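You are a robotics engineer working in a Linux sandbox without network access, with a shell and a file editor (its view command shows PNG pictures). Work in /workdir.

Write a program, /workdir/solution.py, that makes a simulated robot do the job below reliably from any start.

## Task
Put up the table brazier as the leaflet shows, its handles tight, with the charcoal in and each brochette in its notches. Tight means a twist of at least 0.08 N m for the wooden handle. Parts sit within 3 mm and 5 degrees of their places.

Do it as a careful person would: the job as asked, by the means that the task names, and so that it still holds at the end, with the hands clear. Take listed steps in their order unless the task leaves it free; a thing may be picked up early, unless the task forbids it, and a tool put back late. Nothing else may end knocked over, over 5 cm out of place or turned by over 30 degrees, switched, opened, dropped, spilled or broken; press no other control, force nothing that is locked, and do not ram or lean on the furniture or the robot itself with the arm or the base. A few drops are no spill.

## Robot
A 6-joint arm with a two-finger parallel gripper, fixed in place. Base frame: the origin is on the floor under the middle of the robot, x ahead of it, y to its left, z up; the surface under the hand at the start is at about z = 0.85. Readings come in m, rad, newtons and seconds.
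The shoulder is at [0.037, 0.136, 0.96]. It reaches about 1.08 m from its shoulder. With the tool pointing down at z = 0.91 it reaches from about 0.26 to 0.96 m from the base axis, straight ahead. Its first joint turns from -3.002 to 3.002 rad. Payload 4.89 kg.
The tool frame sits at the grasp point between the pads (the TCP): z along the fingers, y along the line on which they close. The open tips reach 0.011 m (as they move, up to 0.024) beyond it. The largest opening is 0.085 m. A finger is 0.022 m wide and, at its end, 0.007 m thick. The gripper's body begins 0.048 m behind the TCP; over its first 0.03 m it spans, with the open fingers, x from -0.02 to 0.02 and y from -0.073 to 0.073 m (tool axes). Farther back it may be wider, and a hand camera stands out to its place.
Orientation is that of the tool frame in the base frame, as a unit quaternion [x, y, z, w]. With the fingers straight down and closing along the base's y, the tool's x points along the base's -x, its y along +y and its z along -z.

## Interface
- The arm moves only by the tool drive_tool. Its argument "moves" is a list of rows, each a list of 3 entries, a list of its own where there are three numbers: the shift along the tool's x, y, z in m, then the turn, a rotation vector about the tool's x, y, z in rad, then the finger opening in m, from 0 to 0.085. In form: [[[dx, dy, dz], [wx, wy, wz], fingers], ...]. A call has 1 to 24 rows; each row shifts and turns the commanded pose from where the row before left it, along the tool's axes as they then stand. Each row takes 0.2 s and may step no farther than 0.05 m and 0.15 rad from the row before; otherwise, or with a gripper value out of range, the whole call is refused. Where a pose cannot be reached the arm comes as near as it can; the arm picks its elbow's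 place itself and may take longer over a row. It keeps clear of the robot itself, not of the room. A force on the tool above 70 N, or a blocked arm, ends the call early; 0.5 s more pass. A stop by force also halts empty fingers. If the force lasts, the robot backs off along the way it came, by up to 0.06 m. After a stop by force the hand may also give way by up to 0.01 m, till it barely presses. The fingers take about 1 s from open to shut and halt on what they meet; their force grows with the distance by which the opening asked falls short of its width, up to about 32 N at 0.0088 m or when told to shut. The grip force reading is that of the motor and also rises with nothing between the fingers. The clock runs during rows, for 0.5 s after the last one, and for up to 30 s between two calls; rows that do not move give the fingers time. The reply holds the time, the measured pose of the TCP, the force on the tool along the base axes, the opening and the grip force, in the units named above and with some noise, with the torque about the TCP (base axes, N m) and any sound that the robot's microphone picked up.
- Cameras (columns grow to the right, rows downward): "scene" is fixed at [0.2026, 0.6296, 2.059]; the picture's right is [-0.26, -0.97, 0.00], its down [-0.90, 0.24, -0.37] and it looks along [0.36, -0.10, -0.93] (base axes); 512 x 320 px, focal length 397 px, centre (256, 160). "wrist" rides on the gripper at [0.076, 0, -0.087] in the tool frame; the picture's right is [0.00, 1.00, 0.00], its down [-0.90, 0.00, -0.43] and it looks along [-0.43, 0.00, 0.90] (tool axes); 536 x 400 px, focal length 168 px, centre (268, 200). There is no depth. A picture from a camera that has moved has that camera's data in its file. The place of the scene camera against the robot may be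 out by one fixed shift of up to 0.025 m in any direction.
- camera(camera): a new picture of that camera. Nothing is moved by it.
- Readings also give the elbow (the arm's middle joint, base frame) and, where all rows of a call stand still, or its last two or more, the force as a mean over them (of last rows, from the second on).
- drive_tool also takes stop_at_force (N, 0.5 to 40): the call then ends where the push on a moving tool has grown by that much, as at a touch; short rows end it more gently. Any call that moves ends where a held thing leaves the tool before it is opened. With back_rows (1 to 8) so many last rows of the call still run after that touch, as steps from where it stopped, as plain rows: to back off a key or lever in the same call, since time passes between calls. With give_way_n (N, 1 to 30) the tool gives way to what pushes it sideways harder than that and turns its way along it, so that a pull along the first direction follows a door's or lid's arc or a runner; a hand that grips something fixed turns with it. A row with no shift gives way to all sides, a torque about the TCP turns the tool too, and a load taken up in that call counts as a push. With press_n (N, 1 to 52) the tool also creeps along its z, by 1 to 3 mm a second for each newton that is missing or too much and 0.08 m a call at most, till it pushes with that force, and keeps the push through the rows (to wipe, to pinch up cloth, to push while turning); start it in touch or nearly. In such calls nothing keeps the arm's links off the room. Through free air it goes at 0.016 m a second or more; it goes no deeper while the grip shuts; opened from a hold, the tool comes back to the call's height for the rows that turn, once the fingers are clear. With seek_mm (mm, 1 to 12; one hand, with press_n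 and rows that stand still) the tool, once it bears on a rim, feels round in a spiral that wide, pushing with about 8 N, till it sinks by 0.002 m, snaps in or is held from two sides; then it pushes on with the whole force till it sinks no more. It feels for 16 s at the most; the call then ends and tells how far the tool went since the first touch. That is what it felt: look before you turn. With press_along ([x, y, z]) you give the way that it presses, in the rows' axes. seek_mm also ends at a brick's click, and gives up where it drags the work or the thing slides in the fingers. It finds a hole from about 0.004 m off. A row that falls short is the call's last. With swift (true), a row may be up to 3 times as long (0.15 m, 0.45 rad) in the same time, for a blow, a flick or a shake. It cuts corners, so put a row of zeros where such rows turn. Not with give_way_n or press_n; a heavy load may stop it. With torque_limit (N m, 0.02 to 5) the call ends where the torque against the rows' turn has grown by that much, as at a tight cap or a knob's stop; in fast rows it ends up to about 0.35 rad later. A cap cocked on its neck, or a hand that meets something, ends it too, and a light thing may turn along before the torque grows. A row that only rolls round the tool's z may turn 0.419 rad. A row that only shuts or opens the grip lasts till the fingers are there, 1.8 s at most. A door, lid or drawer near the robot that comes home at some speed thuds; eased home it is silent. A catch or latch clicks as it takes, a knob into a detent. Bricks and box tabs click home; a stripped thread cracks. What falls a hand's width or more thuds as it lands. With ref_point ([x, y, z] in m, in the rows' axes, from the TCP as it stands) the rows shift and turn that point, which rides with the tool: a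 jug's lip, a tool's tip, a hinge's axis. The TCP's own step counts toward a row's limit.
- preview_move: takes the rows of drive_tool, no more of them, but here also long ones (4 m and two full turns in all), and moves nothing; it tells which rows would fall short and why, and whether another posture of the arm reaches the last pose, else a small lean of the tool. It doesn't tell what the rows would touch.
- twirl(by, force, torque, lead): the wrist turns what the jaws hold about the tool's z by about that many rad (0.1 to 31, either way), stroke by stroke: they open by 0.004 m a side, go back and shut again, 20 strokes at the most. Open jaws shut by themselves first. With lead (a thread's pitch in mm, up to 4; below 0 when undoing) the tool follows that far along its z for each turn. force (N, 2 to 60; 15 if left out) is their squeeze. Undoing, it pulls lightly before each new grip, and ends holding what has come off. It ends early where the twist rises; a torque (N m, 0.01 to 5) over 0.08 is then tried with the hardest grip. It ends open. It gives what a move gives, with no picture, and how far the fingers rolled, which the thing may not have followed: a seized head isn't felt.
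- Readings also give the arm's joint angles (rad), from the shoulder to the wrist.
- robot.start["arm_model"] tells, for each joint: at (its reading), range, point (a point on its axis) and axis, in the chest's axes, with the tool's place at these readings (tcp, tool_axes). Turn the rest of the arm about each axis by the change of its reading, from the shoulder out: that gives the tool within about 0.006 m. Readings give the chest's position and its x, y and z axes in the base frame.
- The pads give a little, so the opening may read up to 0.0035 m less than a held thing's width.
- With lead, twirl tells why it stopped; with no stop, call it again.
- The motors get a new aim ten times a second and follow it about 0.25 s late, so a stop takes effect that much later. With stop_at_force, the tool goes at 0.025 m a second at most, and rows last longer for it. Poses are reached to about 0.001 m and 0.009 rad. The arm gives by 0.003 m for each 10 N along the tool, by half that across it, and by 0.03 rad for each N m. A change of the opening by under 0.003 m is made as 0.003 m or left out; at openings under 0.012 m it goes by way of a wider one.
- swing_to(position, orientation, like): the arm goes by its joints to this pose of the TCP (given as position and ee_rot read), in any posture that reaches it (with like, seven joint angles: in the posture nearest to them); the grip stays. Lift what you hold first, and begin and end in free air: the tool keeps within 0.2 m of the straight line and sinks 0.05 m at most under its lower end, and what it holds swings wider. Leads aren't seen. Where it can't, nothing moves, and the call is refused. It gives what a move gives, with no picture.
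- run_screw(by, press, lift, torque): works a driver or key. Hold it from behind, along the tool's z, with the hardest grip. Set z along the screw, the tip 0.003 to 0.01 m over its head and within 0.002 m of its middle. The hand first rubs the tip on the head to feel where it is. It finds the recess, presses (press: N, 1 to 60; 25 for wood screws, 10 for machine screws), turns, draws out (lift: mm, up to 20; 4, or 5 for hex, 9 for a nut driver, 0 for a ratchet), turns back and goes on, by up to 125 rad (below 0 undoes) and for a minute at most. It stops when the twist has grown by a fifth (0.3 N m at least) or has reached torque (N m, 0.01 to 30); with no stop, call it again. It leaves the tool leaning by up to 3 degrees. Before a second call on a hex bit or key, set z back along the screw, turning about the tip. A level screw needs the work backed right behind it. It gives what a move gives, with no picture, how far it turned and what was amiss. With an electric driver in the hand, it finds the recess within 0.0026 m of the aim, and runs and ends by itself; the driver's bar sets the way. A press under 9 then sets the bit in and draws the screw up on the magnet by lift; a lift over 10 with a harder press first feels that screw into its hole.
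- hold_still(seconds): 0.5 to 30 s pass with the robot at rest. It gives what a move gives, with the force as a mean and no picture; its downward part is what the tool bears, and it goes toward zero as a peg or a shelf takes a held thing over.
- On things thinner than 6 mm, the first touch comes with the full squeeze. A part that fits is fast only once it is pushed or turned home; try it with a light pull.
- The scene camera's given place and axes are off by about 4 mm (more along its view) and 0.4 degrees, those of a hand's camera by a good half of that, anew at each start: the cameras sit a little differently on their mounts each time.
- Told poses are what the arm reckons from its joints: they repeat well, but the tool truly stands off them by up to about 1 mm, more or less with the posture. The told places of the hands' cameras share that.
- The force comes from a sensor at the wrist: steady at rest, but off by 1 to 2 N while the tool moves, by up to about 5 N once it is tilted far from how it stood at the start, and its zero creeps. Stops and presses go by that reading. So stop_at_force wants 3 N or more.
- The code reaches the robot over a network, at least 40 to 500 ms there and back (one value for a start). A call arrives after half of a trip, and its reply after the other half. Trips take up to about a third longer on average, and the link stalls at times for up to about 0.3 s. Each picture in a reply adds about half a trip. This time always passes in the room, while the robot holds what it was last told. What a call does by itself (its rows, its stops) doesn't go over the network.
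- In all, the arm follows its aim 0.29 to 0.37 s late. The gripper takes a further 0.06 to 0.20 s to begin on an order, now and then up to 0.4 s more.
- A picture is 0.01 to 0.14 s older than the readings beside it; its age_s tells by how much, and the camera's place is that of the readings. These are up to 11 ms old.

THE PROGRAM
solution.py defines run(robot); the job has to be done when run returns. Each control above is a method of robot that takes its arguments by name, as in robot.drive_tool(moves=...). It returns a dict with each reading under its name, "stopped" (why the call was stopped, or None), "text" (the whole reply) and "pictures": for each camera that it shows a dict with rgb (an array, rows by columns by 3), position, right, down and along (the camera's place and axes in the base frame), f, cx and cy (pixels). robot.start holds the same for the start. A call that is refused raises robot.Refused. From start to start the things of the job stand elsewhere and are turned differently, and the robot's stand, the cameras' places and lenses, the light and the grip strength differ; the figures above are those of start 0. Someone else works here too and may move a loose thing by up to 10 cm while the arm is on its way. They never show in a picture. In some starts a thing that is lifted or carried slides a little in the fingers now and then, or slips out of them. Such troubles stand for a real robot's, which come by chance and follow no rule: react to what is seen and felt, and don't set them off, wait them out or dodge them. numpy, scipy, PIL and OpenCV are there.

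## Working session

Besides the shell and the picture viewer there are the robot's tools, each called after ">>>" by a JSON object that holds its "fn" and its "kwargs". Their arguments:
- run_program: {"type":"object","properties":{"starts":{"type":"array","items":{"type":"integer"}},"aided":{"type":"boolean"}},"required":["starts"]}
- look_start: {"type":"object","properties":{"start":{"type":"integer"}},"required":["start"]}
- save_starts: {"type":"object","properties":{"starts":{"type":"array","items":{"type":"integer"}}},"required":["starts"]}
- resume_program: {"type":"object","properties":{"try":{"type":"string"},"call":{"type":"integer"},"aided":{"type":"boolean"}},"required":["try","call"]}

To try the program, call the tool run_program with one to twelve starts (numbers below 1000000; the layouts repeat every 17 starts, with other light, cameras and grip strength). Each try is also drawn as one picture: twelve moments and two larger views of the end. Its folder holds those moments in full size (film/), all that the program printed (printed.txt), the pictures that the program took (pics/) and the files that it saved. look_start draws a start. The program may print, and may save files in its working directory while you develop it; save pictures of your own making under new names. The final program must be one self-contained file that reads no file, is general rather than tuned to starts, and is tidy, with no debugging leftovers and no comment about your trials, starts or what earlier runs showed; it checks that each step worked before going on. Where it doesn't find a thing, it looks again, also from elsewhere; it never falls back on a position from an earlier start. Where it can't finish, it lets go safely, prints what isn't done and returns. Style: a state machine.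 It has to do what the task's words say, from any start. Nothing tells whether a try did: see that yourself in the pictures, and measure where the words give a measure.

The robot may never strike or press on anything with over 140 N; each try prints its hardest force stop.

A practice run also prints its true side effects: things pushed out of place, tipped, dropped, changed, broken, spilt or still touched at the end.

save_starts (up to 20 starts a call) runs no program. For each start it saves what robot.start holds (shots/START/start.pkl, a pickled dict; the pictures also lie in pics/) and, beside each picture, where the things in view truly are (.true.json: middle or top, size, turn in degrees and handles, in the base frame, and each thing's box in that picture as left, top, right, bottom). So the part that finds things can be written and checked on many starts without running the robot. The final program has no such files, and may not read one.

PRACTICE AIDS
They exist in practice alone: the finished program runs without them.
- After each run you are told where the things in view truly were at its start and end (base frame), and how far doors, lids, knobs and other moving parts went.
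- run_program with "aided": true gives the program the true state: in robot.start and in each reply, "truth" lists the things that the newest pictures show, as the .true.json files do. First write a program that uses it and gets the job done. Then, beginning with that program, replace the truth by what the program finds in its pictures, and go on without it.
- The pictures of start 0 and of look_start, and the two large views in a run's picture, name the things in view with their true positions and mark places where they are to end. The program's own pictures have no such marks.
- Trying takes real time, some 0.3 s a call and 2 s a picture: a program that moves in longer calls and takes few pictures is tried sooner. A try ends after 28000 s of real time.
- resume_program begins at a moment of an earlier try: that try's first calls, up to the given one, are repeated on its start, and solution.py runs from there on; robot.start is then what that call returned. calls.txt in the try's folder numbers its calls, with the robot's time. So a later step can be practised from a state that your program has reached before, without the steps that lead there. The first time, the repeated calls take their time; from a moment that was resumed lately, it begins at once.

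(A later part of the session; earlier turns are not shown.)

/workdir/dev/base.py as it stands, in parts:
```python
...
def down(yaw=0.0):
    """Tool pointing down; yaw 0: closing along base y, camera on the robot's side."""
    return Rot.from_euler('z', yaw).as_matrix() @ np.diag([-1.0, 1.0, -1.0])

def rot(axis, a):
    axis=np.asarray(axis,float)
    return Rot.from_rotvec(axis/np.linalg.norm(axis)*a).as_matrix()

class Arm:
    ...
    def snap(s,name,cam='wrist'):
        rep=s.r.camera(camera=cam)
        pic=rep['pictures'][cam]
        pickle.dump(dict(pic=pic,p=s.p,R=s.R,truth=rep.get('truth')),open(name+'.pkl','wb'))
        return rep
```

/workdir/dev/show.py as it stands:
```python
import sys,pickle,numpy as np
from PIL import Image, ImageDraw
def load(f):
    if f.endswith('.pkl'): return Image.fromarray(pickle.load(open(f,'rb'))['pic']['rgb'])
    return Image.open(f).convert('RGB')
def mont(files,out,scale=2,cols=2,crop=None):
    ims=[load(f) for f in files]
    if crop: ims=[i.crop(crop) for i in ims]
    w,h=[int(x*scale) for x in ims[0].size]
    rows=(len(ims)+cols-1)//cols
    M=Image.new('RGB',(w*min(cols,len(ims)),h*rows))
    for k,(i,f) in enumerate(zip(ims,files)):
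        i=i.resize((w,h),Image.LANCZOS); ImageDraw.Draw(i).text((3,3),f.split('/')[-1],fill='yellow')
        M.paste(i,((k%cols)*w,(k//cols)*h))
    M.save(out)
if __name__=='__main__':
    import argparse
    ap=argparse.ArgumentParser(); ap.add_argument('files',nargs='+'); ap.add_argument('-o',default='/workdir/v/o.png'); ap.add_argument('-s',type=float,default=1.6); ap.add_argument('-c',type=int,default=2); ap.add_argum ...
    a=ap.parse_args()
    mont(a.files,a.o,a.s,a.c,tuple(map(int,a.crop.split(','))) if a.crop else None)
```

View /workdir/v/o.png

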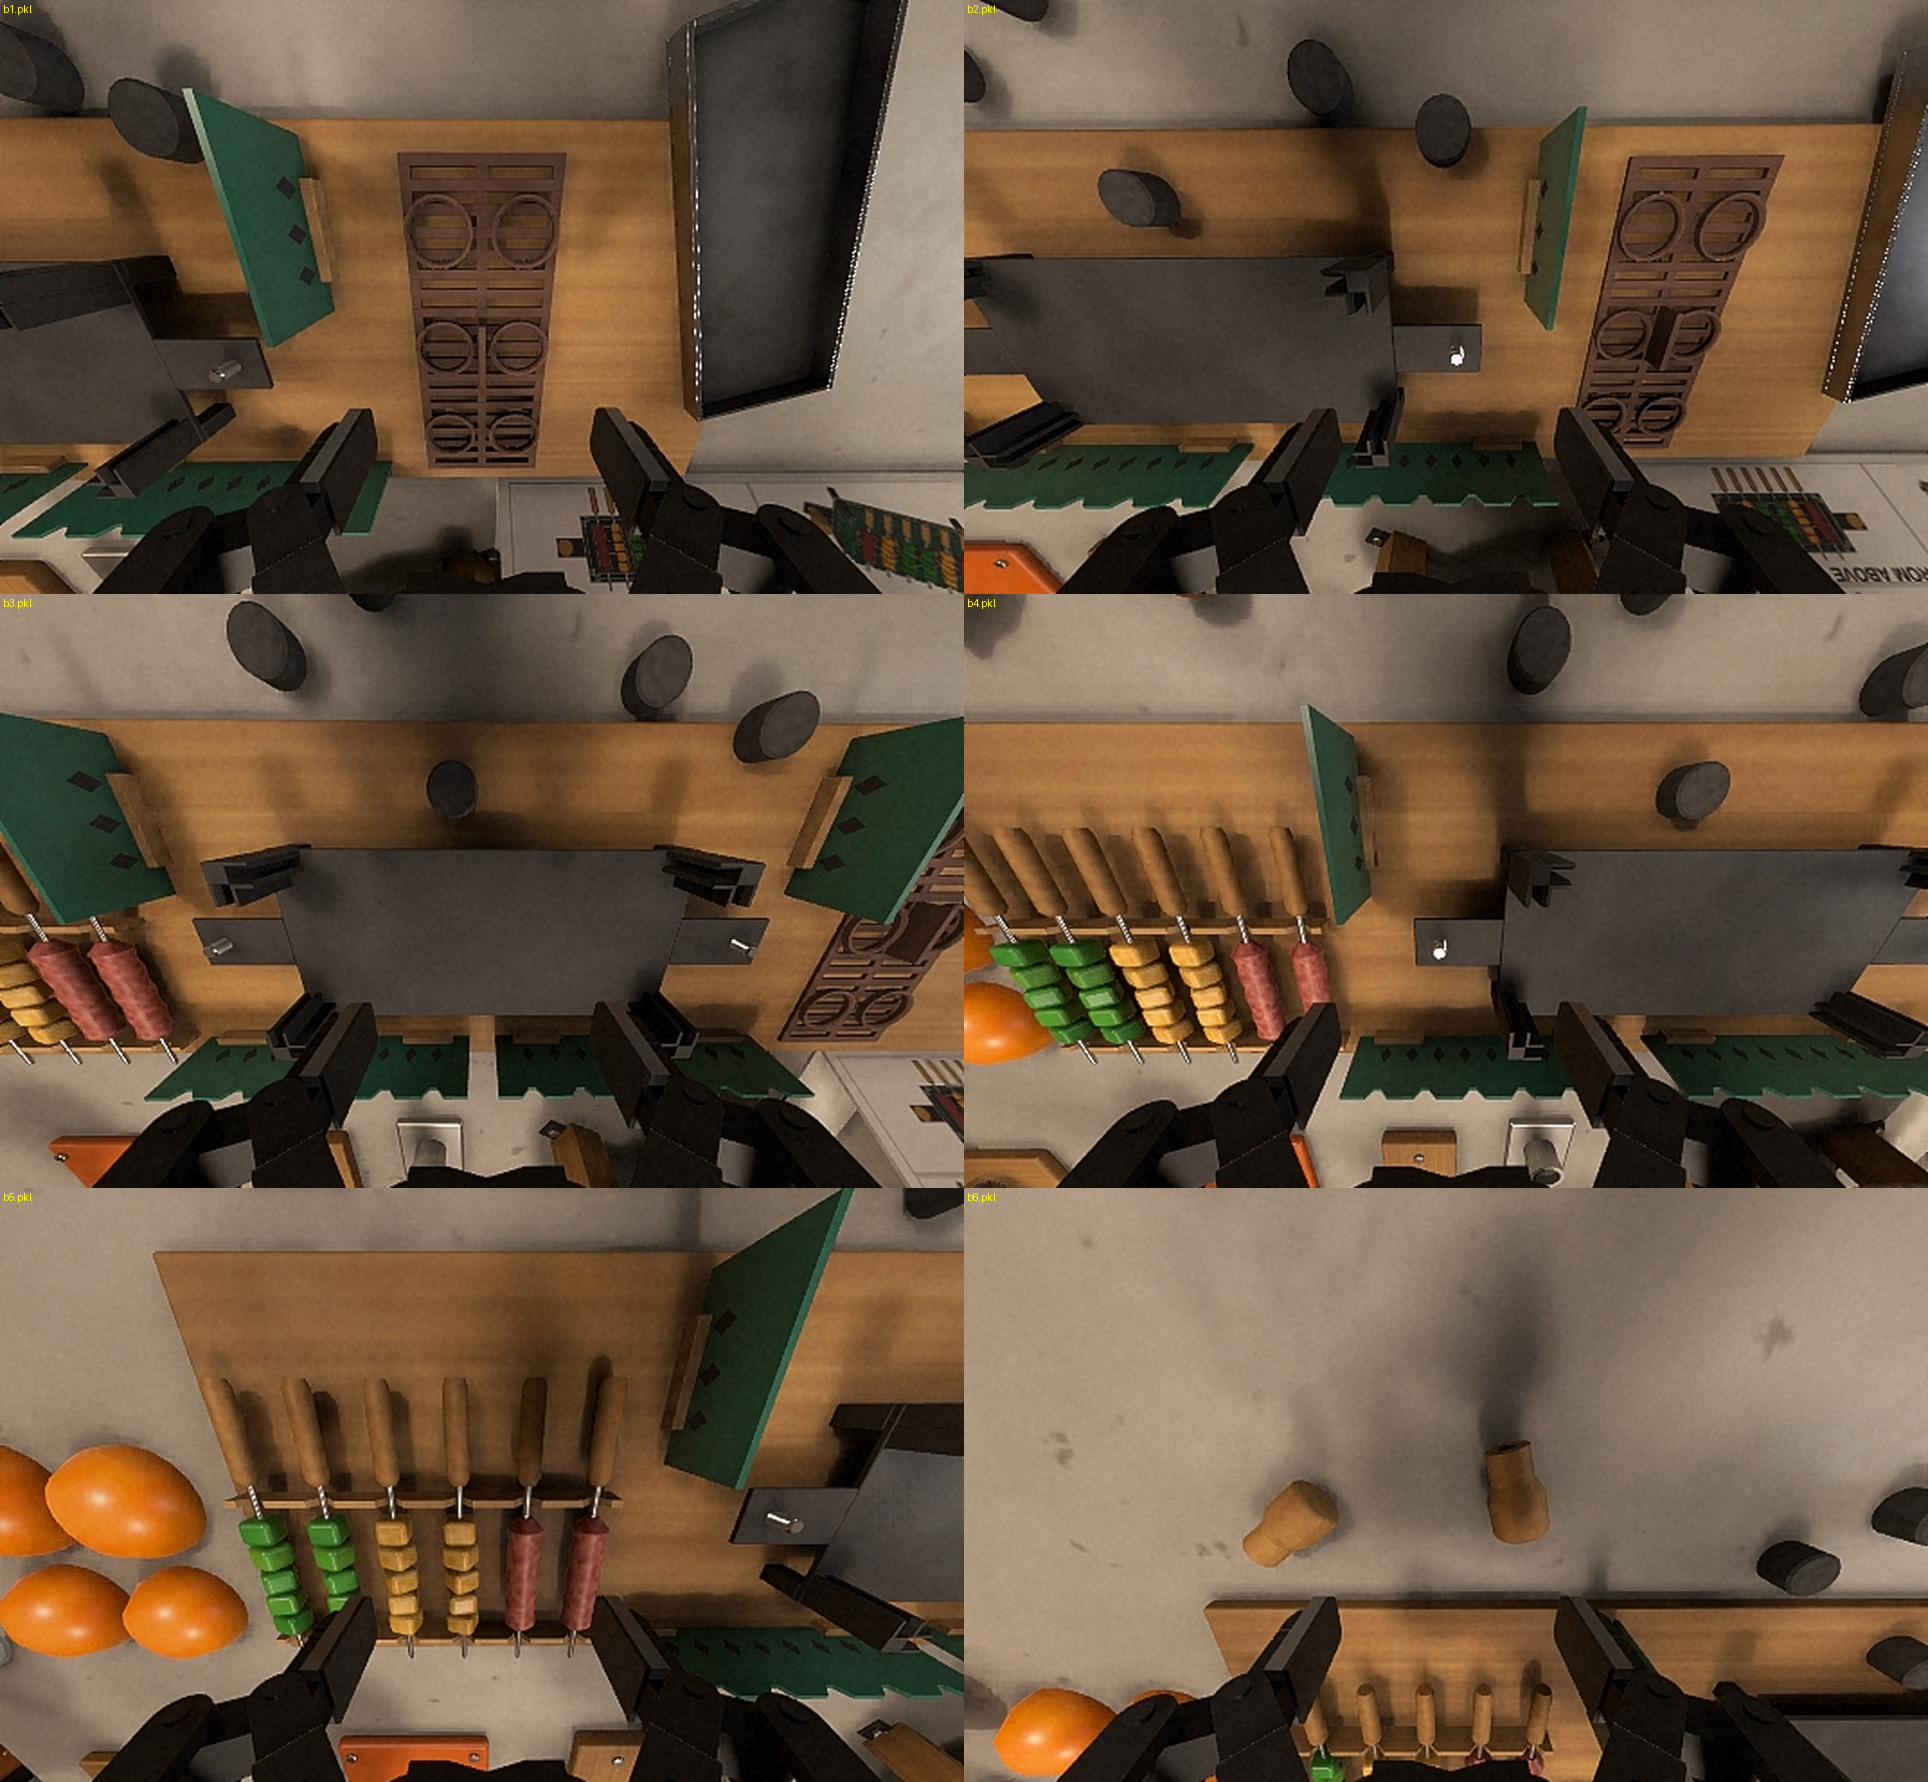

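View /workdir/runs/003_start0/film.png

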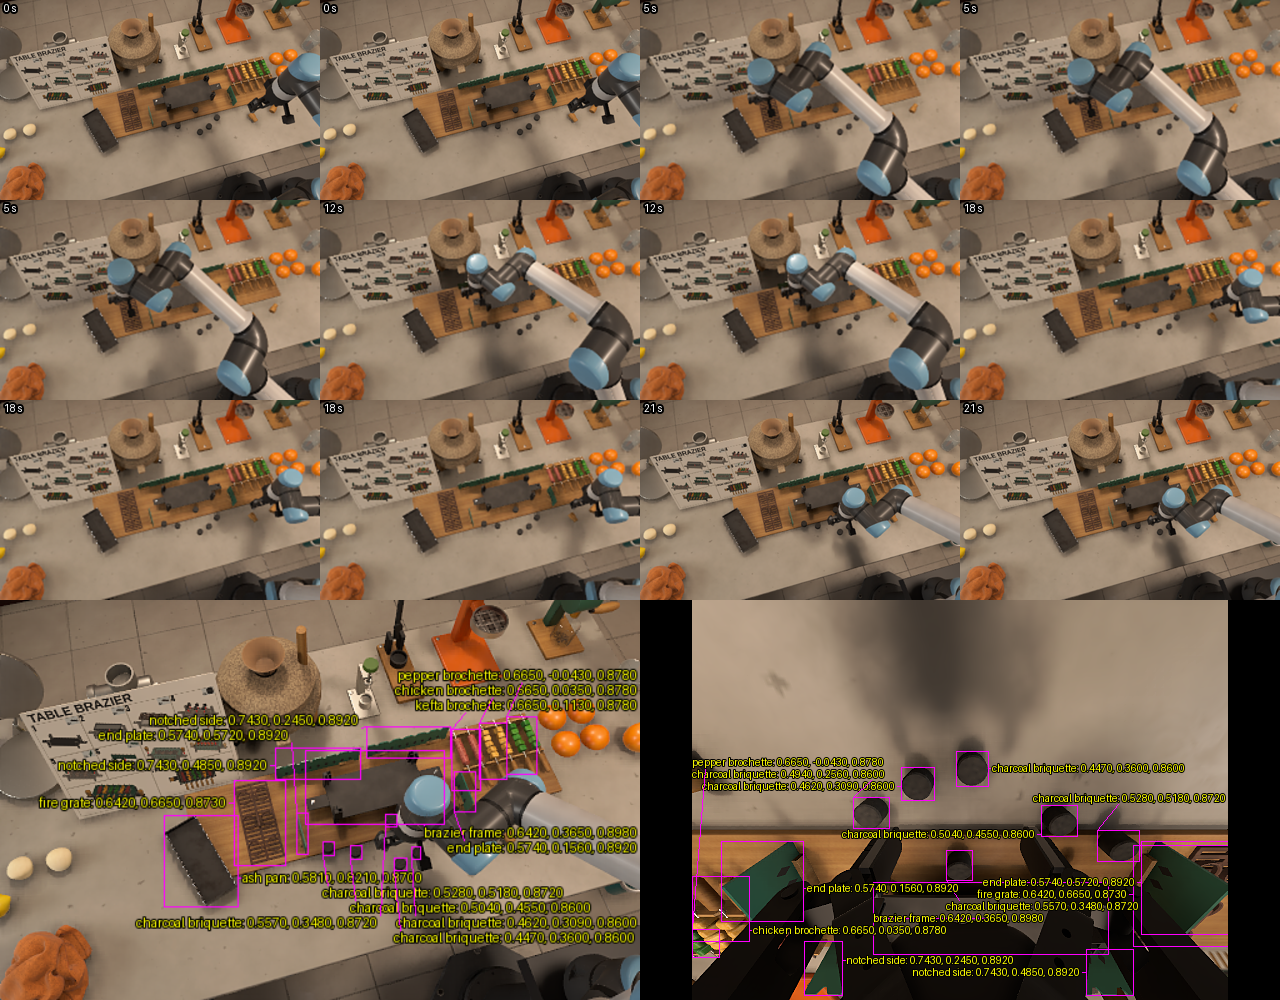

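```bash
cd /workdir && cat > dev/kin.py <<'E'
import numpy as np, math
from scipy.spatial.transform import Rotation as Rot
def _skew(a): return np.array([[0,-a[2],a[1]],[a[2],0,-a[0]],[-a[1],a[0],0]])
class Kin:
    def __init__(s,start):
        m=start['arm_model']; idx=[0,1,3,4,5,6]; s.idx=idx
        s.q0=np.array(m['at'])[idx]; s.rng=np.array(m['range'])[idx]
        c=np.array(start['chest position'])
        s.P=np.array(m['point'])[idx]+c; A=np.array(m['axis'])[idx]; s.A=A/np.linalg.norm(A,axis=1)[:,None]
        s.tcp=np.array(m['tcp'])+c; s.R0=Rot.from_matrix(np.array(m['tool_axes']).T).as_matrix()
        s.K=[_skew(a) for a in s.A]
    def fk(s,q):
        R=np.eye(3); t=np.zeros(3); ax=[];pt=[]
        for i in range(6):
            ax.append(R@s.A[i]); pt.append(R@s.P[i]+t)
            d=q[i]-s.q0[i]; Ri=np.eye(3)+math.sin(d)*s.K[i]+(1-math.cos(d))*s.K[i]@s.K[i]
            t=t+R@(s.P[i]-Ri@s.P[i]); R=R@Ri
        return R@s.tcp+t,R@s.R0,np.array(ax),np.array(pt)
    def ik(s,p,R,q,it=60):
        q=np.array(q,float)
        for _ in range(it):
            pp,RR,ax,pt=s.fk(q)
            e=np.r_[p-pp,0.3*Rot.from_matrix(R@RR.T).as_rotvec()]
            if np.linalg.norm(e)<1e-4: return q,True
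            J=np.vstack([np.cross(ax,pp-pt).T,0.3*ax.T])
            dq=np.linalg.solve(J.T@J+1e-4*np.eye(6),J.T@e)
            dq*=min(1,0.4/np.abs(dq).max())
            q=np.clip(q+dq,s.rng[:,0],s.rng[:,1])
        return q,False
E
cat > dev/t1.py <<'E'
import sys; sys.path.insert(0,'/workdir/dev')
from base import *; from kin import *
st=pickle.load(open('/workdir/shots/0/start.pkl','rb'))
k=Kin(st)
print(k.fk(np.array([0.714,0.754,0.499,1.251,1.574,0.712]))[:2])
print(k.rng)
# notched side at far start
for (x,y) in [(0.893,0.485),(0.893,0.44),(0.893,0.40),(0.843,0.485),(0.793,0.535),(0.836,0.365)]:
  for z in (0.912,0.95,1.0):
    out=[]
    for yaw in (np.pi/2,-np.pi/2):
      for t in (-30,-15,0,15,30,45):
        R=rot([1,0,0],math.radians(t))@down(yaw)
        q,ok=k.ik(np.array([x,y,z]),R,[0.3,0.6,0.8,1.3,1.57,0.3-yaw])
        out.append('%.2f'%q[2] if ok else ' -- ')
    print(x,y,z,out[:6])
E
python3 dev/t1.py
```

```text
(array([0.54935476, 0.60017359, 1.14998291]), array([[-9.99997925e-01, -1.93184644e-03,  6.46038257e-04],
       [-1.93417655e-03,  9.99991556e-01, -3.62581477e-03],
       [-6.39028285e-04, -3.62705680e-03, -9.99993218e-01]]))
[[-2.96706  2.96706]
 [-1.65806  1.95477]
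 [ 0.03491  2.86234]
 [-1.15192  4.76475]
 [-2.96706  2.96706]
 [-3.05433  3.05433]]
0.893 0.485 0.912 [' -- ', ' -- ', ' -- ', ' -- ', '0.19', '0.53']
0.893 0.485 0.95 [' -- ', ' -- ', ' -- ', ' -- ', ' -- ', '0.47']
0.893 0.485 1.0 [' -- ', ' -- ', ' -- ', ' -- ', ' -- ', '0.35']
0.893 0.44 0.912 [' -- ', ' -- ', ' -- ', ' -- ', '0.45', '0.66']
0.893 0.44 0.95 [' -- ', ' -- ', ' -- ', ' -- ', '0.35', '0.61']
0.893 0.44 1.0 [' -- ', ' -- ', ' -- ', ' -- ', ' -- ', '0.51']
0.893 0.4 0.912 [' -- ', ' -- ', ' -- ', '0.28', '0.58', '0.74']
0.893 0.4 0.95 [' -- ', ' -- ', ' -- ', ' -- ', '0.50', '0.69']
0.893 0.4 1.0 [' -- ', ' -- ', ' -- ', ' -- ', '0.34', '0.61']
0.843 0.485 0.912 [' -- ', ' -- ', ' -- ', '0.42', '0.70', '0.86']
0.843 0.485 0.95 [' -- ', ' -- ', ' -- ', '0.29', '0.64', '0.83']
0.843 0.485 1.0 [' -- ', ' -- ', ' -- ', ' -- ', '0.52', '0.76']
0.793 0.535 0.912 [' -- ', ' -- ', ' -- ', '0.59', '0.84', '1.00']
0.793 0.535 0.95 [' -- ', ' -- ', ' -- ', '0.50', '0.79', '0.97']
0.793 0.535 1.0 [' -- ', ' -- ', ' -- ', '0.33', '0.70', '0.91']
0.836 0.365 0.912 [' -- ', '0.41', '0.67', '0.85', '0.99', '1.09']
0.836 0.365 0.95 [' -- ', '0.26', '0.59', '0.79', '0.94', '1.06']
0.836 0.365 1.0 [' -- ', ' -- ', '0.43', '0.68', '0.86', '1.00']
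```

```bash
cd /workdir && cat > dev/geo.py <<'E'
import numpy as np,pickle,json
def ray(pic,u,v):
    d=np.array(pic['along'])+np.array(pic['right'])*(u-pic['cx'])/pic['f']+np.array(pic['down'])*(v-pic['cy'])/pic['f']
    return np.array(pic['position'],float),d/np.linalg.norm(d)
def tri(rays):
    A=np.zeros((3,3));b=np.zeros(3)
    for o,d in rays:
        M=np.eye(3)-np.outer(d,d);A+=M;b+=M@o
    return np.linalg.solve(A,b)
def onz(pic,u,v,z):
    o,d=ray(pic,u,v); return o+d*(z-o[2])/d[2]
E
python3 - <<'E'
import sys; sys.path.insert(0,'/workdir/dev')
from geo import *
p0=pickle.load(open('shots/0/start.pkl','rb'))['pictures']['scene']
p3=pickle.load(open('shots/3/start.pkl','rb'))['pictures']['scene']
for a,b in [((47,270),(92,320)),((518,173),(292,205)),((581,428),(360,340)),((192,527),(187,477)),((722,72),(350,140)),((630,125),(320,183)),((890,155),(417,170))]:
    r0=ray(p0,a[0]/3,a[1]/3); r3=ray(p3,b[0]/1.75,b[1]/1.75)
    print(tri([r0,(r3[0]-[0.1,0,0],r3[1])])-[0.642,0.365,0])
E
```

```text
[0.26954798 0.73409929 1.15441254]
[0.26716756 0.31441841 1.15118461]
[0.11911147 0.32196095 0.90115486]
[0.12063092 0.73676122 0.89852114]
[0.29510319 0.11323547 1.19516292]
[0.30459164 0.20206397 1.1354578 ]
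[ 0.25225864 -0.04627755  1.07232224]
```

```bash
cd /workdir && cat > dev/e2.py <<'E'
def tilted(az,tilt,spin=0.0):
    """tool leaning outward by tilt toward azimuth az; spin about own z"""
    return rot([0,0,1],az)@rot([0,1,0],-tilt)@down(spin)
def run(robot):
    a=Arm(robot); k=Kin(robot.start)
    F=np.array([0.592,0.315,0])
    def go(p,R,name):
        q,ok=k.ik(np.array(p),R,np.array(a.last['joint angles'])[k.idx])
        if not ok: print('no ik',name); return
        rep=a.go(p,R); rep=a.go(p,R)
        print(name,np.round(np.array(rep['position'])-p,4),np.round(Rot.from_matrix(R.T@a.R).as_rotvec(),4)); a.snap(name)
    a.go([0.5,0.5,1.1],down(0))
    d=math.radians
    go([0.66,0.62,1.1],tilted(d(30),d(50)),'L0')
    go([0.73,0.68,1.11],tilted(d(20),d(60)),'L1')
    go([0.735,0.76,1.10],tilted(d(35),d(65)),'L2')
    go([0.70,0.80,1.07],tilted(d(45),d(65)),'L3')
    go([0.69,0.72,1.03],tilted(d(20),d(55)),'L4')
    a.go([0.55,0.5,1.05],down(0))
    i=0
    for yaw in (0,d(90),d(175),d(-90)):
        for (x,y) in [(0,0.16),(0,0),(0,-0.16)]:
            # camera over the point
            R=down(yaw); c=R@np.array([0.076,0,0])
            go(F+[x,y,0.975]-c*0.6,R,f'F{i}'); i+=1
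        if yaw==d(175): a.go(F+[0,0,1.0],down(d(40)))
    a.go(F+[0,0,1.0],down(0))
    for j,(x,y) in enumerate([(0.05,0.11),(0.05,-0.11),(0.125,0.11),(0.125,-0.11)]):
        go(F+[x,y,0.96],down(0),f'P{j}')
    for j,(x,y,z,t) in enumerate([(-0.05,0.0,0.96,40),(0.0,0.12,0.97,40),(0.0,-0.12,0.97,40)]):
        go(F+[x,y,z],tilted(0,d(t)),f'T{j}')
    a.go(F+[0,0,1.0],down(0)); a.go(F+[0,0.3,1.0],down(0))
    go(F+[0.05,0.30,0.93],down(0),'G0')
    go(F+[0.0,0.30,0.93],down(0),'G1')
    go(F+[0.03,0.40,0.93],tilted(d(50),d(15),d(-50)),'G2')
    go(F+[0.0,0.36,0.96],tilted(d(90),d(25),0),'G3')
    go(F+[0.0,0.29,0.97],tilted(d(90),d(30),0),'G4')
    go(F+[-0.06,0.2,0.98],tilted(d(90),d(30),0),'G5')
    a.go(F+[0,0,1.0],down(0)); a.go(F+[0,-0.3,1.0],down(0))
    go(F+[0.04,-0.33,0.93],down(0),'B0')
    go(F+[0.10,-0.33,0.93],down(0),'B1')
    go(F+[0.02,-0.33,0.95],tilted(d(0),d(30)),'B2')
    go(F+[0.03,-0.33,0.96],down(d(90)),'B3')
    go(F+[-0.08,-0.33,0.96],down(0),'H0')
    robot.camera(camera='scene')
E
cat dev/base.py dev/kin.py dev/e2.py > solution.py
```

```text
(no output)
```

>>> {"fn": "run_program", "kwargs": {"starts": [14]}}

```text
start 14: the program ran to its end; ended at 154 s after 114 calls; force stops 0; side effects: none; picture: runs/004_start14/film.png
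truly, at the start (base frame, m): brazier frame middle [0.592, 0.315, 0.898], turned -90.0 degrees; ash pan middle [0.592, 0.73, 0.87], turned 0.0 degrees; fire grate middle [0.592, 0.615, 0.873], turned 0.0 degrees; charcoal briquette middle [0.492, 0.465, 0.872], turned -90.0 degrees; charcoal briquette middle [0.399, 0.422, 0.86], turned -154.0 degrees; charcoal briquette middle [0.44, 0.324, 0.86], turned -163.0 degrees; charcoal briquette middle [0.397, 0.267, 0.86], turned 138.0 degrees; charcoal briquette middle [0.507, 0.299, 0.872], turned -100.0 degrees; charcoal briquette middle [0.489, 0.206, 0.872], turned -163.0 degrees; end plate middle [0.524, 0.522, 0.892], turned 0.0 degrees; notched side middle [0.693, 0.435, 0.892], turned -90.0 degrees; end plate middle [0.524, 0.106, 0.892], turned 0.0 degrees; notched side middle [0.693, 0.195, 0.892], turned -90.0 degrees; kefta brochette middle [0.615, 0.063, 0.878], turned -90.0 degrees; chicken brochette middle [0.616, -0.015, 0.878], turned -90.0 degrees; pepper brochette middle [0.616, -0.093, 0.878], turned -90.0 degrees
truly, at the end (base frame, m): brazier frame middle [0.592, 0.315, 0.898], turned -90.0 degrees; ash pan middle [0.592, 0.73, 0.87], turned 0.0 degrees; fire grate middle [0.592, 0.615, 0.873], turned 0.0 degrees; charcoal briquette middle [0.492, 0.465, 0.872], turned -90.0 degrees; charcoal briquette middle [0.399, 0.422, 0.86], turned -154.0 degrees; charcoal briquette middle [0.44, 0.324, 0.86], turned -163.0 degrees; charcoal briquette middle [0.397, 0.267, 0.86], turned 138.0 degrees; charcoal briquette middle [0.507, 0.299, 0.872], turned -100.0 degrees; charcoal briquette middle [0.489, 0.206, 0.872], turned -163.0 degrees; end plate middle [0.524, 0.522, 0.892], turned 0.0 degrees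; notched side middle [0.693, 0.435, 0.892], turned -90.0 degrees; end plate middle [0.524, 0.106, 0.892], turned 0.0 degrees; notched side middle [0.693, 0.195, 0.892], turned -90.0 degrees; kefta brochette middle [0.615, 0.063, 0.878], turned -90.0 degrees; chicken brochette middle [0.616, -0.015, 0.878], turned -90.0 degrees; pepper brochette middle [0.616, -0.093, 0.878], turned -90.0 degrees
L0 [ 0.0006 -0.0007  0.0001] [0.0012 0.0009 0.001 ]
L1 [ 0.0004  0.0002 -0.0001] [-0.0003 -0.0042  0.003 ]
L2 [0.0011 0.0004 0.0005] [-0.0023 -0.0021 -0.0027]
L3 [ 0.0003 -0.0006  0.    ] [-0.0025  0.0007  0.0062]
L4 [ 0.0002  0.     -0.0006] [ 0.0023 -0.0003  0.0035]
F0 [ 0.0007 -0.0002  0.0008] [-0.002  0.002 -0.004]
F1 [0.0002 0.0006 0.0001] [ 0.006  0.006 -0.004]
F2 [0.0004 0.0006 0.0003] [ 0.004  0.002 -0.004]
F3 [ 0.0003  0.     -0.0004] [ 0.      0.0028 -0.0028]
F4 [-0.0005  0.0001  0.0001] [-0.     -0.0057 -0.0014]
F5 [-0.0002  0.0011 -0.0001] [-0.0042 -0.0042 -0.0028]
F6 [ 0.0005  0.0002 -0.0003] [ 0.006  -0.0003  0.0028]
F7 [ 0.0003  0.     -0.0001] [0.     0.     0.0048]
F8 [-0.0004  0.0004 -0.0004] [-0.004   0.0002 -0.0032]
F9 [-0.0004  0.0005 -0.0006] [-0.0014  0.0014  0.0014]
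F10 [0.0008 0.0009 0.0003] [ 0.0057 -0.0057  0.0028]
F11 [0.0004 0.0006 0.0004] [-0.      0.0028  0.0028]
P0 [ 0.0005 -0.0004 -0.0001] [ 0.002  0.    -0.002]
P1 [0.0002 0.0004 0.0001] [0.    0.004 0.002]
P2 [ 0.0007 -0.0009 -0.0008] [-0.002  0.002  0.004]
P3 [-0.0002  0.0003  0.0005] [ 0.01   0.    -0.006]
T0 [ 0.001   0.0001 -0.0006] [-0.0005  0.0021  0.0044]
T1 [-0.0005  0.     -0.0006] [ 0.0024 -0.0042 -0.0051]
T2 [ 0.0004  0.0002 -0.0004] [0.0002 0.0021 0.0063]
G0 [0.0005 0.0003 0.0005] [ 0.006 -0.002 -0.004]
G1 [ 0.0002 -0.0002 -0.0005] [ 0.     0.002 -0.004]
G2 [ 0.0006 -0.0001  0.0006] [-0.0062 -0.0021 -0.0017]
G3 [ 0.0002 -0.0004  0.    ] [ 0.0035 -0.0015 -0.0037]
G4 [ 0.0005 -0.0003  0.0004] [0.0052 0.0045 0.003 ]
G5 [-0.0005 -0.0001  0.0008] [-0.0017  0.0072 -0.001 ]
B0 [ 0.0003 -0.0001  0.0002] [0.002 0.    0.004]
B1 [-0.0003 -0.0004 -0.0002] [-0.006 -0.006  0.004]
B2 [0.0004 0.0002 0.0004] [ 0.0019  0.0016 -0.0005]
B3 [ 0.0005 -0.0001  0.0005] [ 0.0028 -0.     -0.0014]
H0 [-0.0001 -0.0002  0.0005] [ 0.006  0.006 -0.002]
```

```bash
cd /workdir/runs/004_start14; python3 - <<'E'
import sys; sys.path.insert(0,'/workdir/dev')
from geo import *
import cv2
from PIL import Image
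F=np.array([0.592,0.315,0])
TL,TR,BL=F+[0.2685,0.735,1.153],F+[0.2685,0.318,1.153],F+[0.120,0.735,0.90]
W,H=1500,1055
u,v=np.meshgrid(np.arange(W)/W,np.arange(H)/H)
X=TL+u[...,None]*(TR-TL)+v[...,None]*(BL-TL)
best=np.zeros((H,W));out=np.zeros((H,W,3),np.uint8)
for n in ['L1','L2','L3','L4']:
    p=pickle.load(open(n+'.pkl','rb'))['pic']
    D=X-p['position'];z=D@p['along'];x=(D@p['right'])/z*p['f']+p['cx']-.5;y=(D@p['down'])/z*p['f']+p['cy']-.5
    im=cv2.remap(p['rgb'],x.astype('f4'),y.astype('f4'),cv2.INTER_CUBIC)
    sc=(1/np.linalg.norm(D,axis=2))*(z>0)*(x>0)*(x<535)*(y>0)*(y<218)
    m=sc>best;out[m]=im[m];best[m]=sc[m]
Image.fromarray(out).save('/workdir/v/o.png')
E
```

```text
(no output)
```

View /workdir/v/o.png

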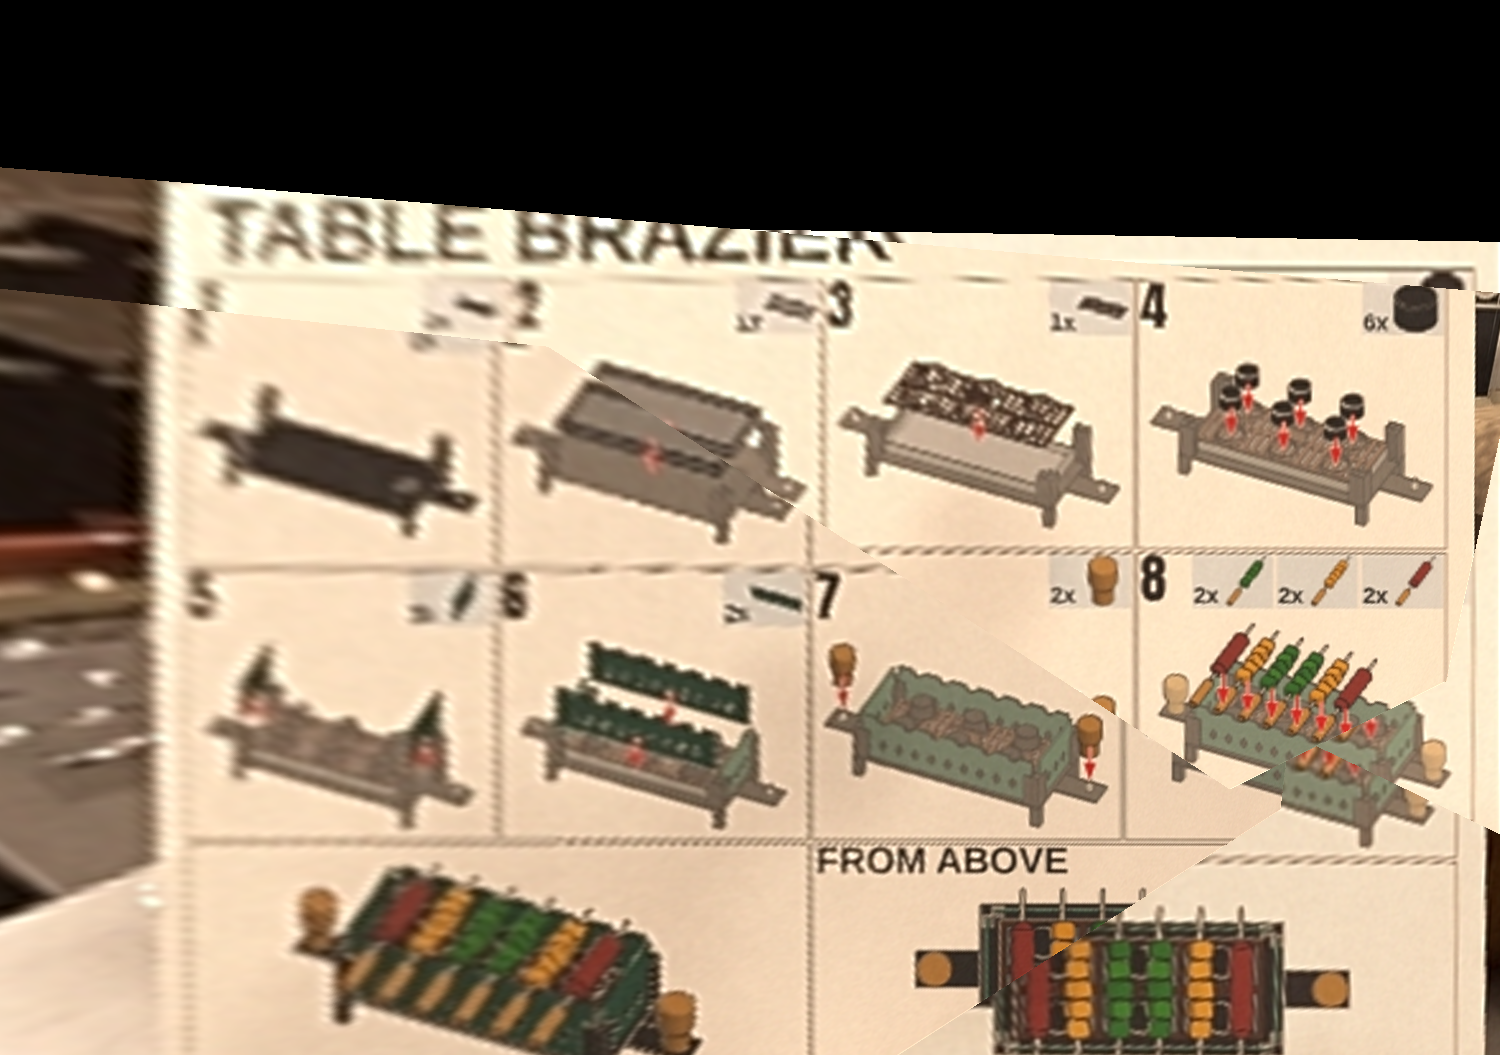

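```bash
cd /workdir/runs/004_start14; python3 ../../dev/show.py L4.pkl P0.pkl P2.pkl T0.pkl G0.pkl G3.pkl  --crop 68,0,468,270 -s 2.4
```

```text
(no output)
```

View /workdir/v/o.png

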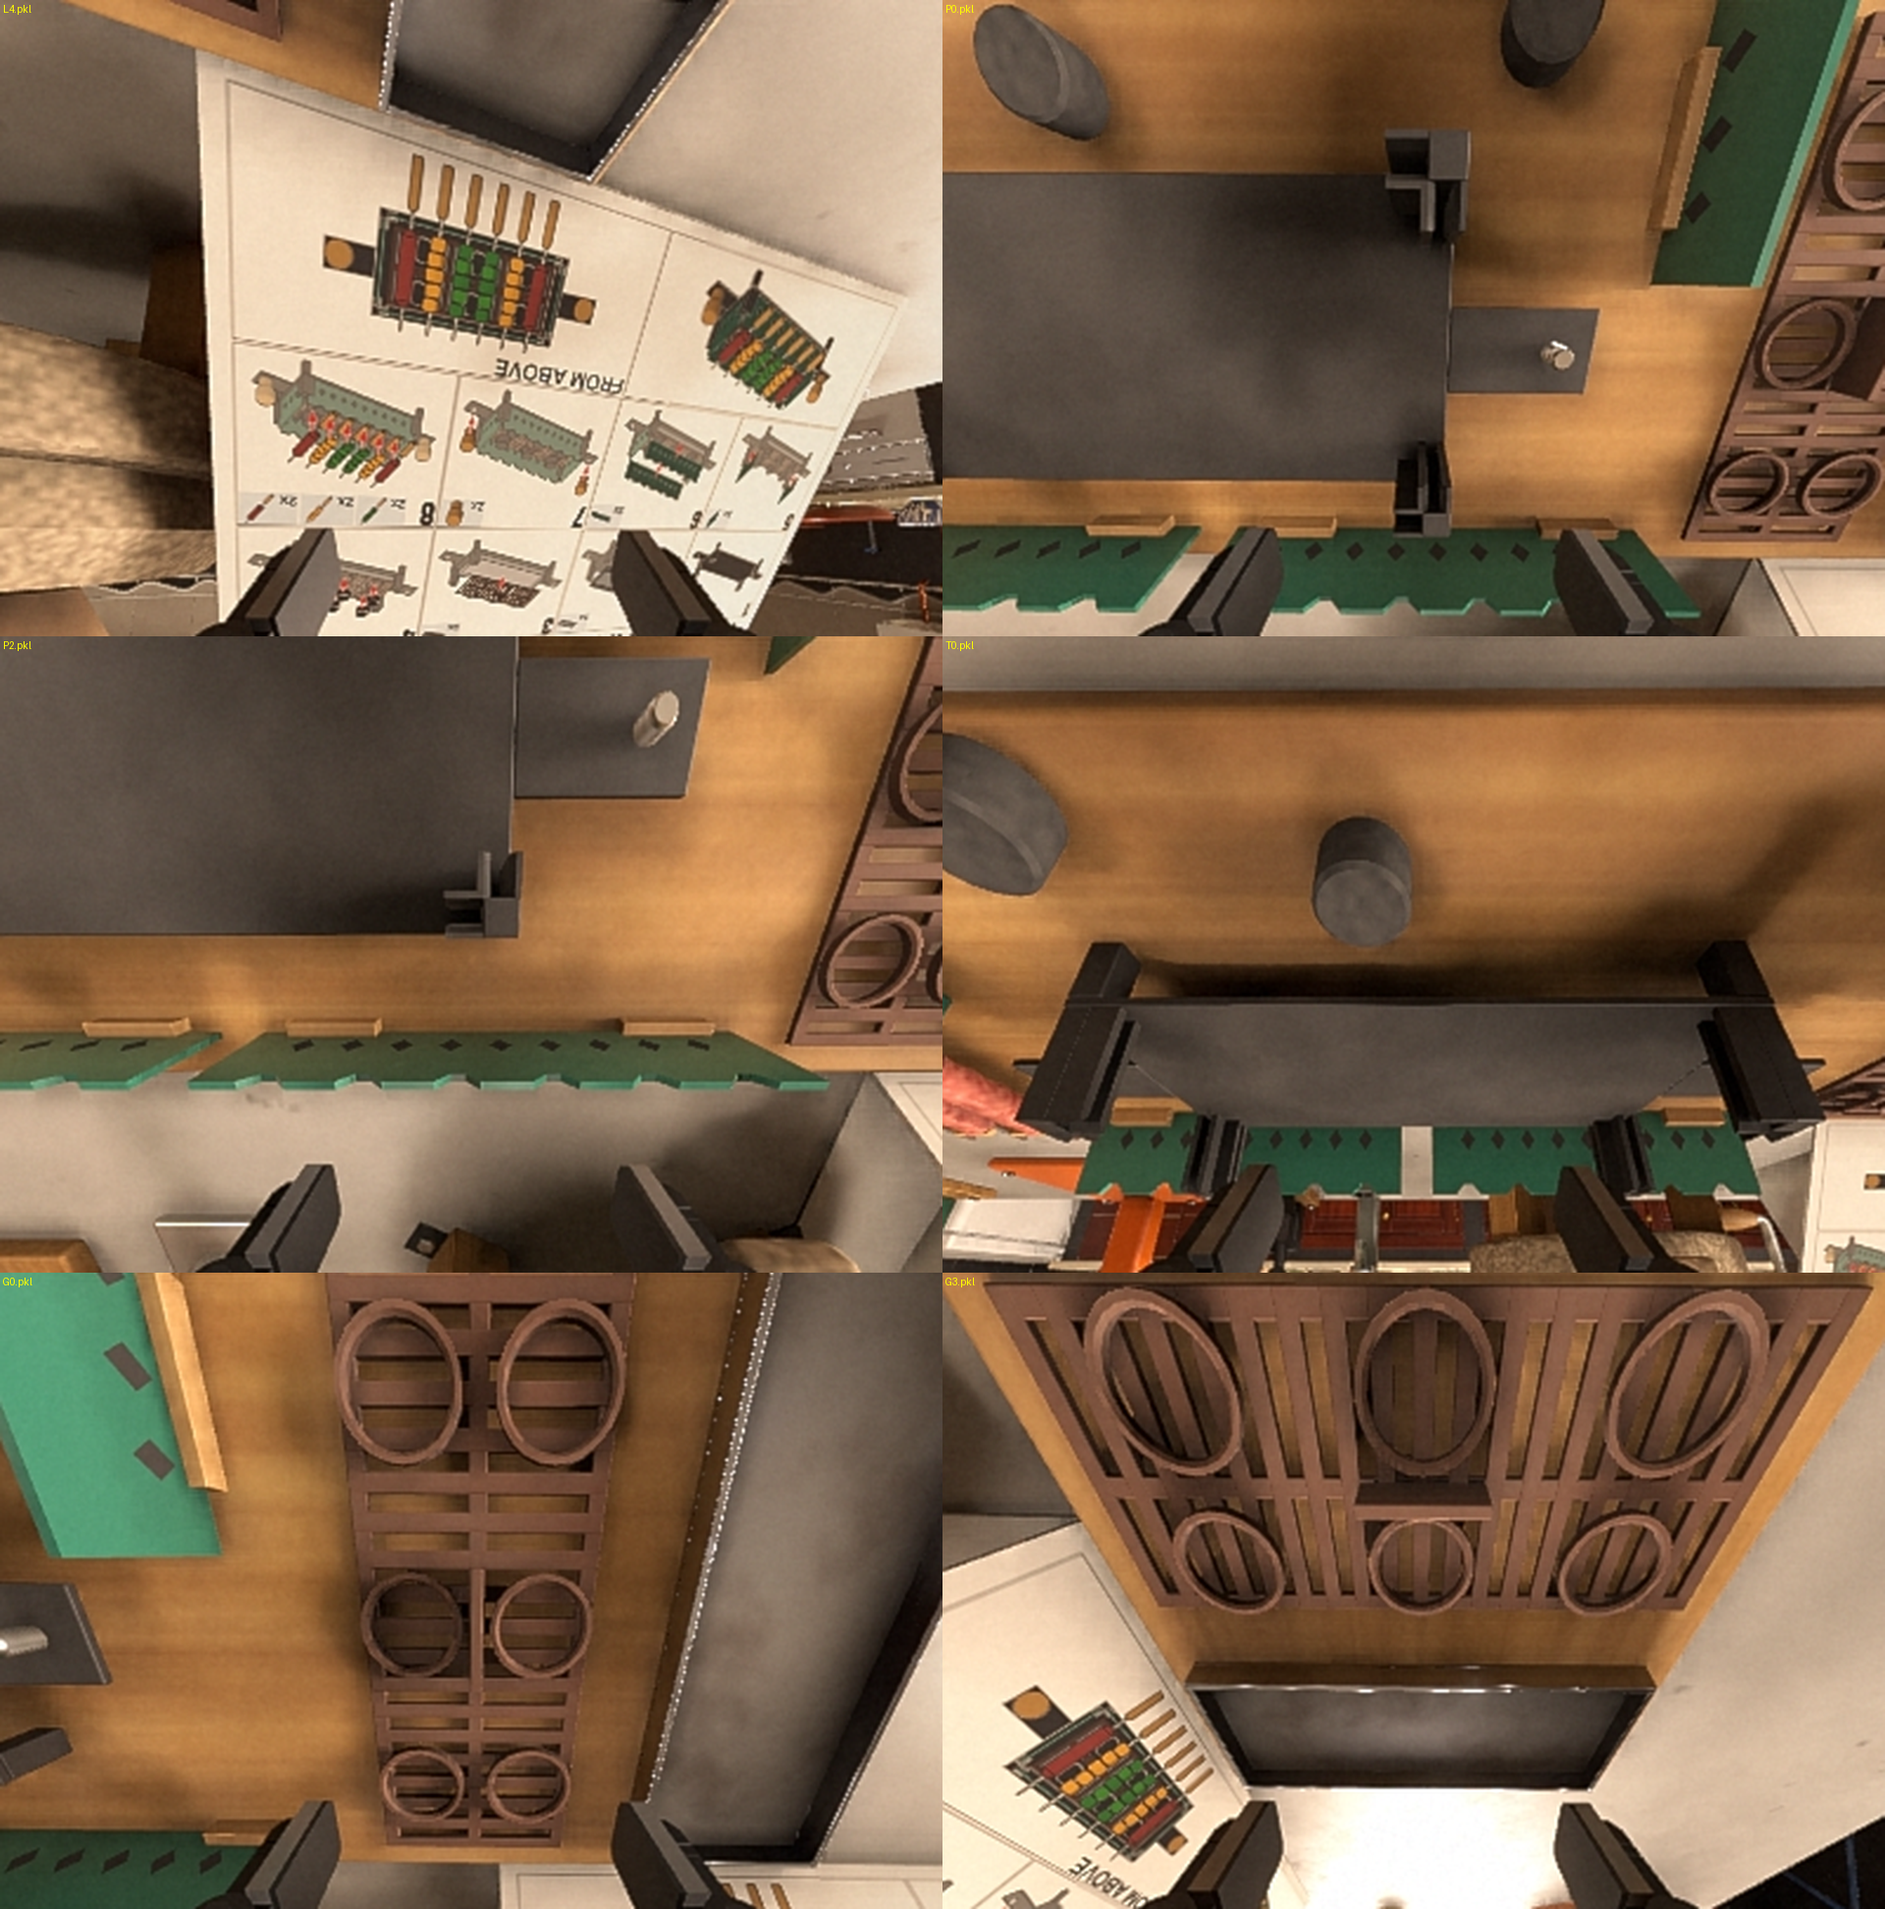

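```bash
cd /workdir && cat >> dev/geo.py <<'E'
import cv2
from PIL import Image, ImageDraw
def proj(p,X):
    D=X-p['position'];z=D@p['along']
    return (D@p['right'])/z*p['f']+p['cx']-.5,(D@p['down'])/z*p['f']+p['cy']-.5
def rect(p,O,U,V,ur,vr,res,grid=0.01,gain=1.0,gamma=1.0,label=''):
    O,U,V=map(lambda a:np.array(a,float),(O,U,V))
    us=np.arange(ur[0],ur[1],res)+res/2; vs=np.arange(vr[0],vr[1],res)+res/2
    u,v=np.meshgrid(us,vs); X=O+u[...,None]*U+v[...,None]*V
    x,y=proj(p,X)
    im=cv2.remap(p['rgb'],x.astype('f4'),y.astype('f4'),cv2.INTER_CUBIC)
    im=np.clip(255*gain*(im/255.)**gamma,0,255).astype('u1')
    I=Image.fromarray(im); d=ImageDraw.Draw(I,'RGBA')
    for g in np.arange(np.ceil(ur[0]/grid),ur[1]/grid):
        px=(g*grid-ur[0])/res; d.line([(px,0),(px,I.size[1])],fill=(0,255,255,60)); d.text((px+1,0),'%g'%round(g*grid*1000,1),fill='yellow')
    for g in np.arange(np.ceil(vr[0]/grid),vr[1]/grid):
        px=(g*grid-vr[0])/res; d.line([(0,px),(I.size[0],px)],fill=(0,255,255,60)); d.text((0,px),'%g'%round(g*grid*1000,1),fill='yellow')
    d.text((30,14),label,fill='red')
    return I
def cat(ims,cols,out='/workdir/v/o.png'):
    w=max(i.size[0] for i in ims);h=max(i.size[1] for i in ims)
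    M=Image.new('RGB',(w*cols,h*((len(ims)+cols-1)//cols)))
    for k,i in enumerate(ims): M.paste(i,((k%cols)*w,(k//cols)*h))
    M.save(out)
def L(n): return pickle.load(open(n+'.pkl','rb'))['pic']
E
cd runs/004_start14; python3 - <<'E'
import sys; sys.path.insert(0,'/workdir/dev')
from geo import *
F=np.array([0.592,0.315,0])
print(L('P0')['position'],L('P0')['right'])
ims=[rect(L('P0'),F+[0,0,.934],[0,1,0],[1,0,0],(0.09,0.135),(-0.07,-0.025),0.0001,0.005,1.6,0.7,'P0'),
rect(L('P2'),F+[0,0,.934],[0,1,0],[1,0,0],(0.09,0.135),(0.025,0.07),0.0001,0.005,1.6,0.7,'P2'),
rect(L('P3'),F+[0,0,.934],[0,1,0],[1,0,0],(-0.135,-0.09),(0.025,0.07),0.0001,0.005,1.6,0.7,'P3'),
rect(L('P0'),F+[0,0,.884],[0,1,0],[1,0,0],(0.05,0.185),(-0.07,0.065),0.0003,0.01,1.2,0.7,'P0'),
rect(L('P2'),F+[0,0,.884],[0,1,0],[1,0,0],(0.05,0.185),(-0.07,0.065),0.0003,0.01,1.2,0.7,'P2'),
rect(L('T0'),F+[-0.056,0,0],[0,1,0],[0,0,-1],(0.05,0.185),(-0.96,-0.84),0.0003,0.01,1.6,0.7,'T0'),
]
cat(ims,3)
E
```

```text
[0.567  0.425  1.0482] [-0.0033  1.     -0.0023]
```

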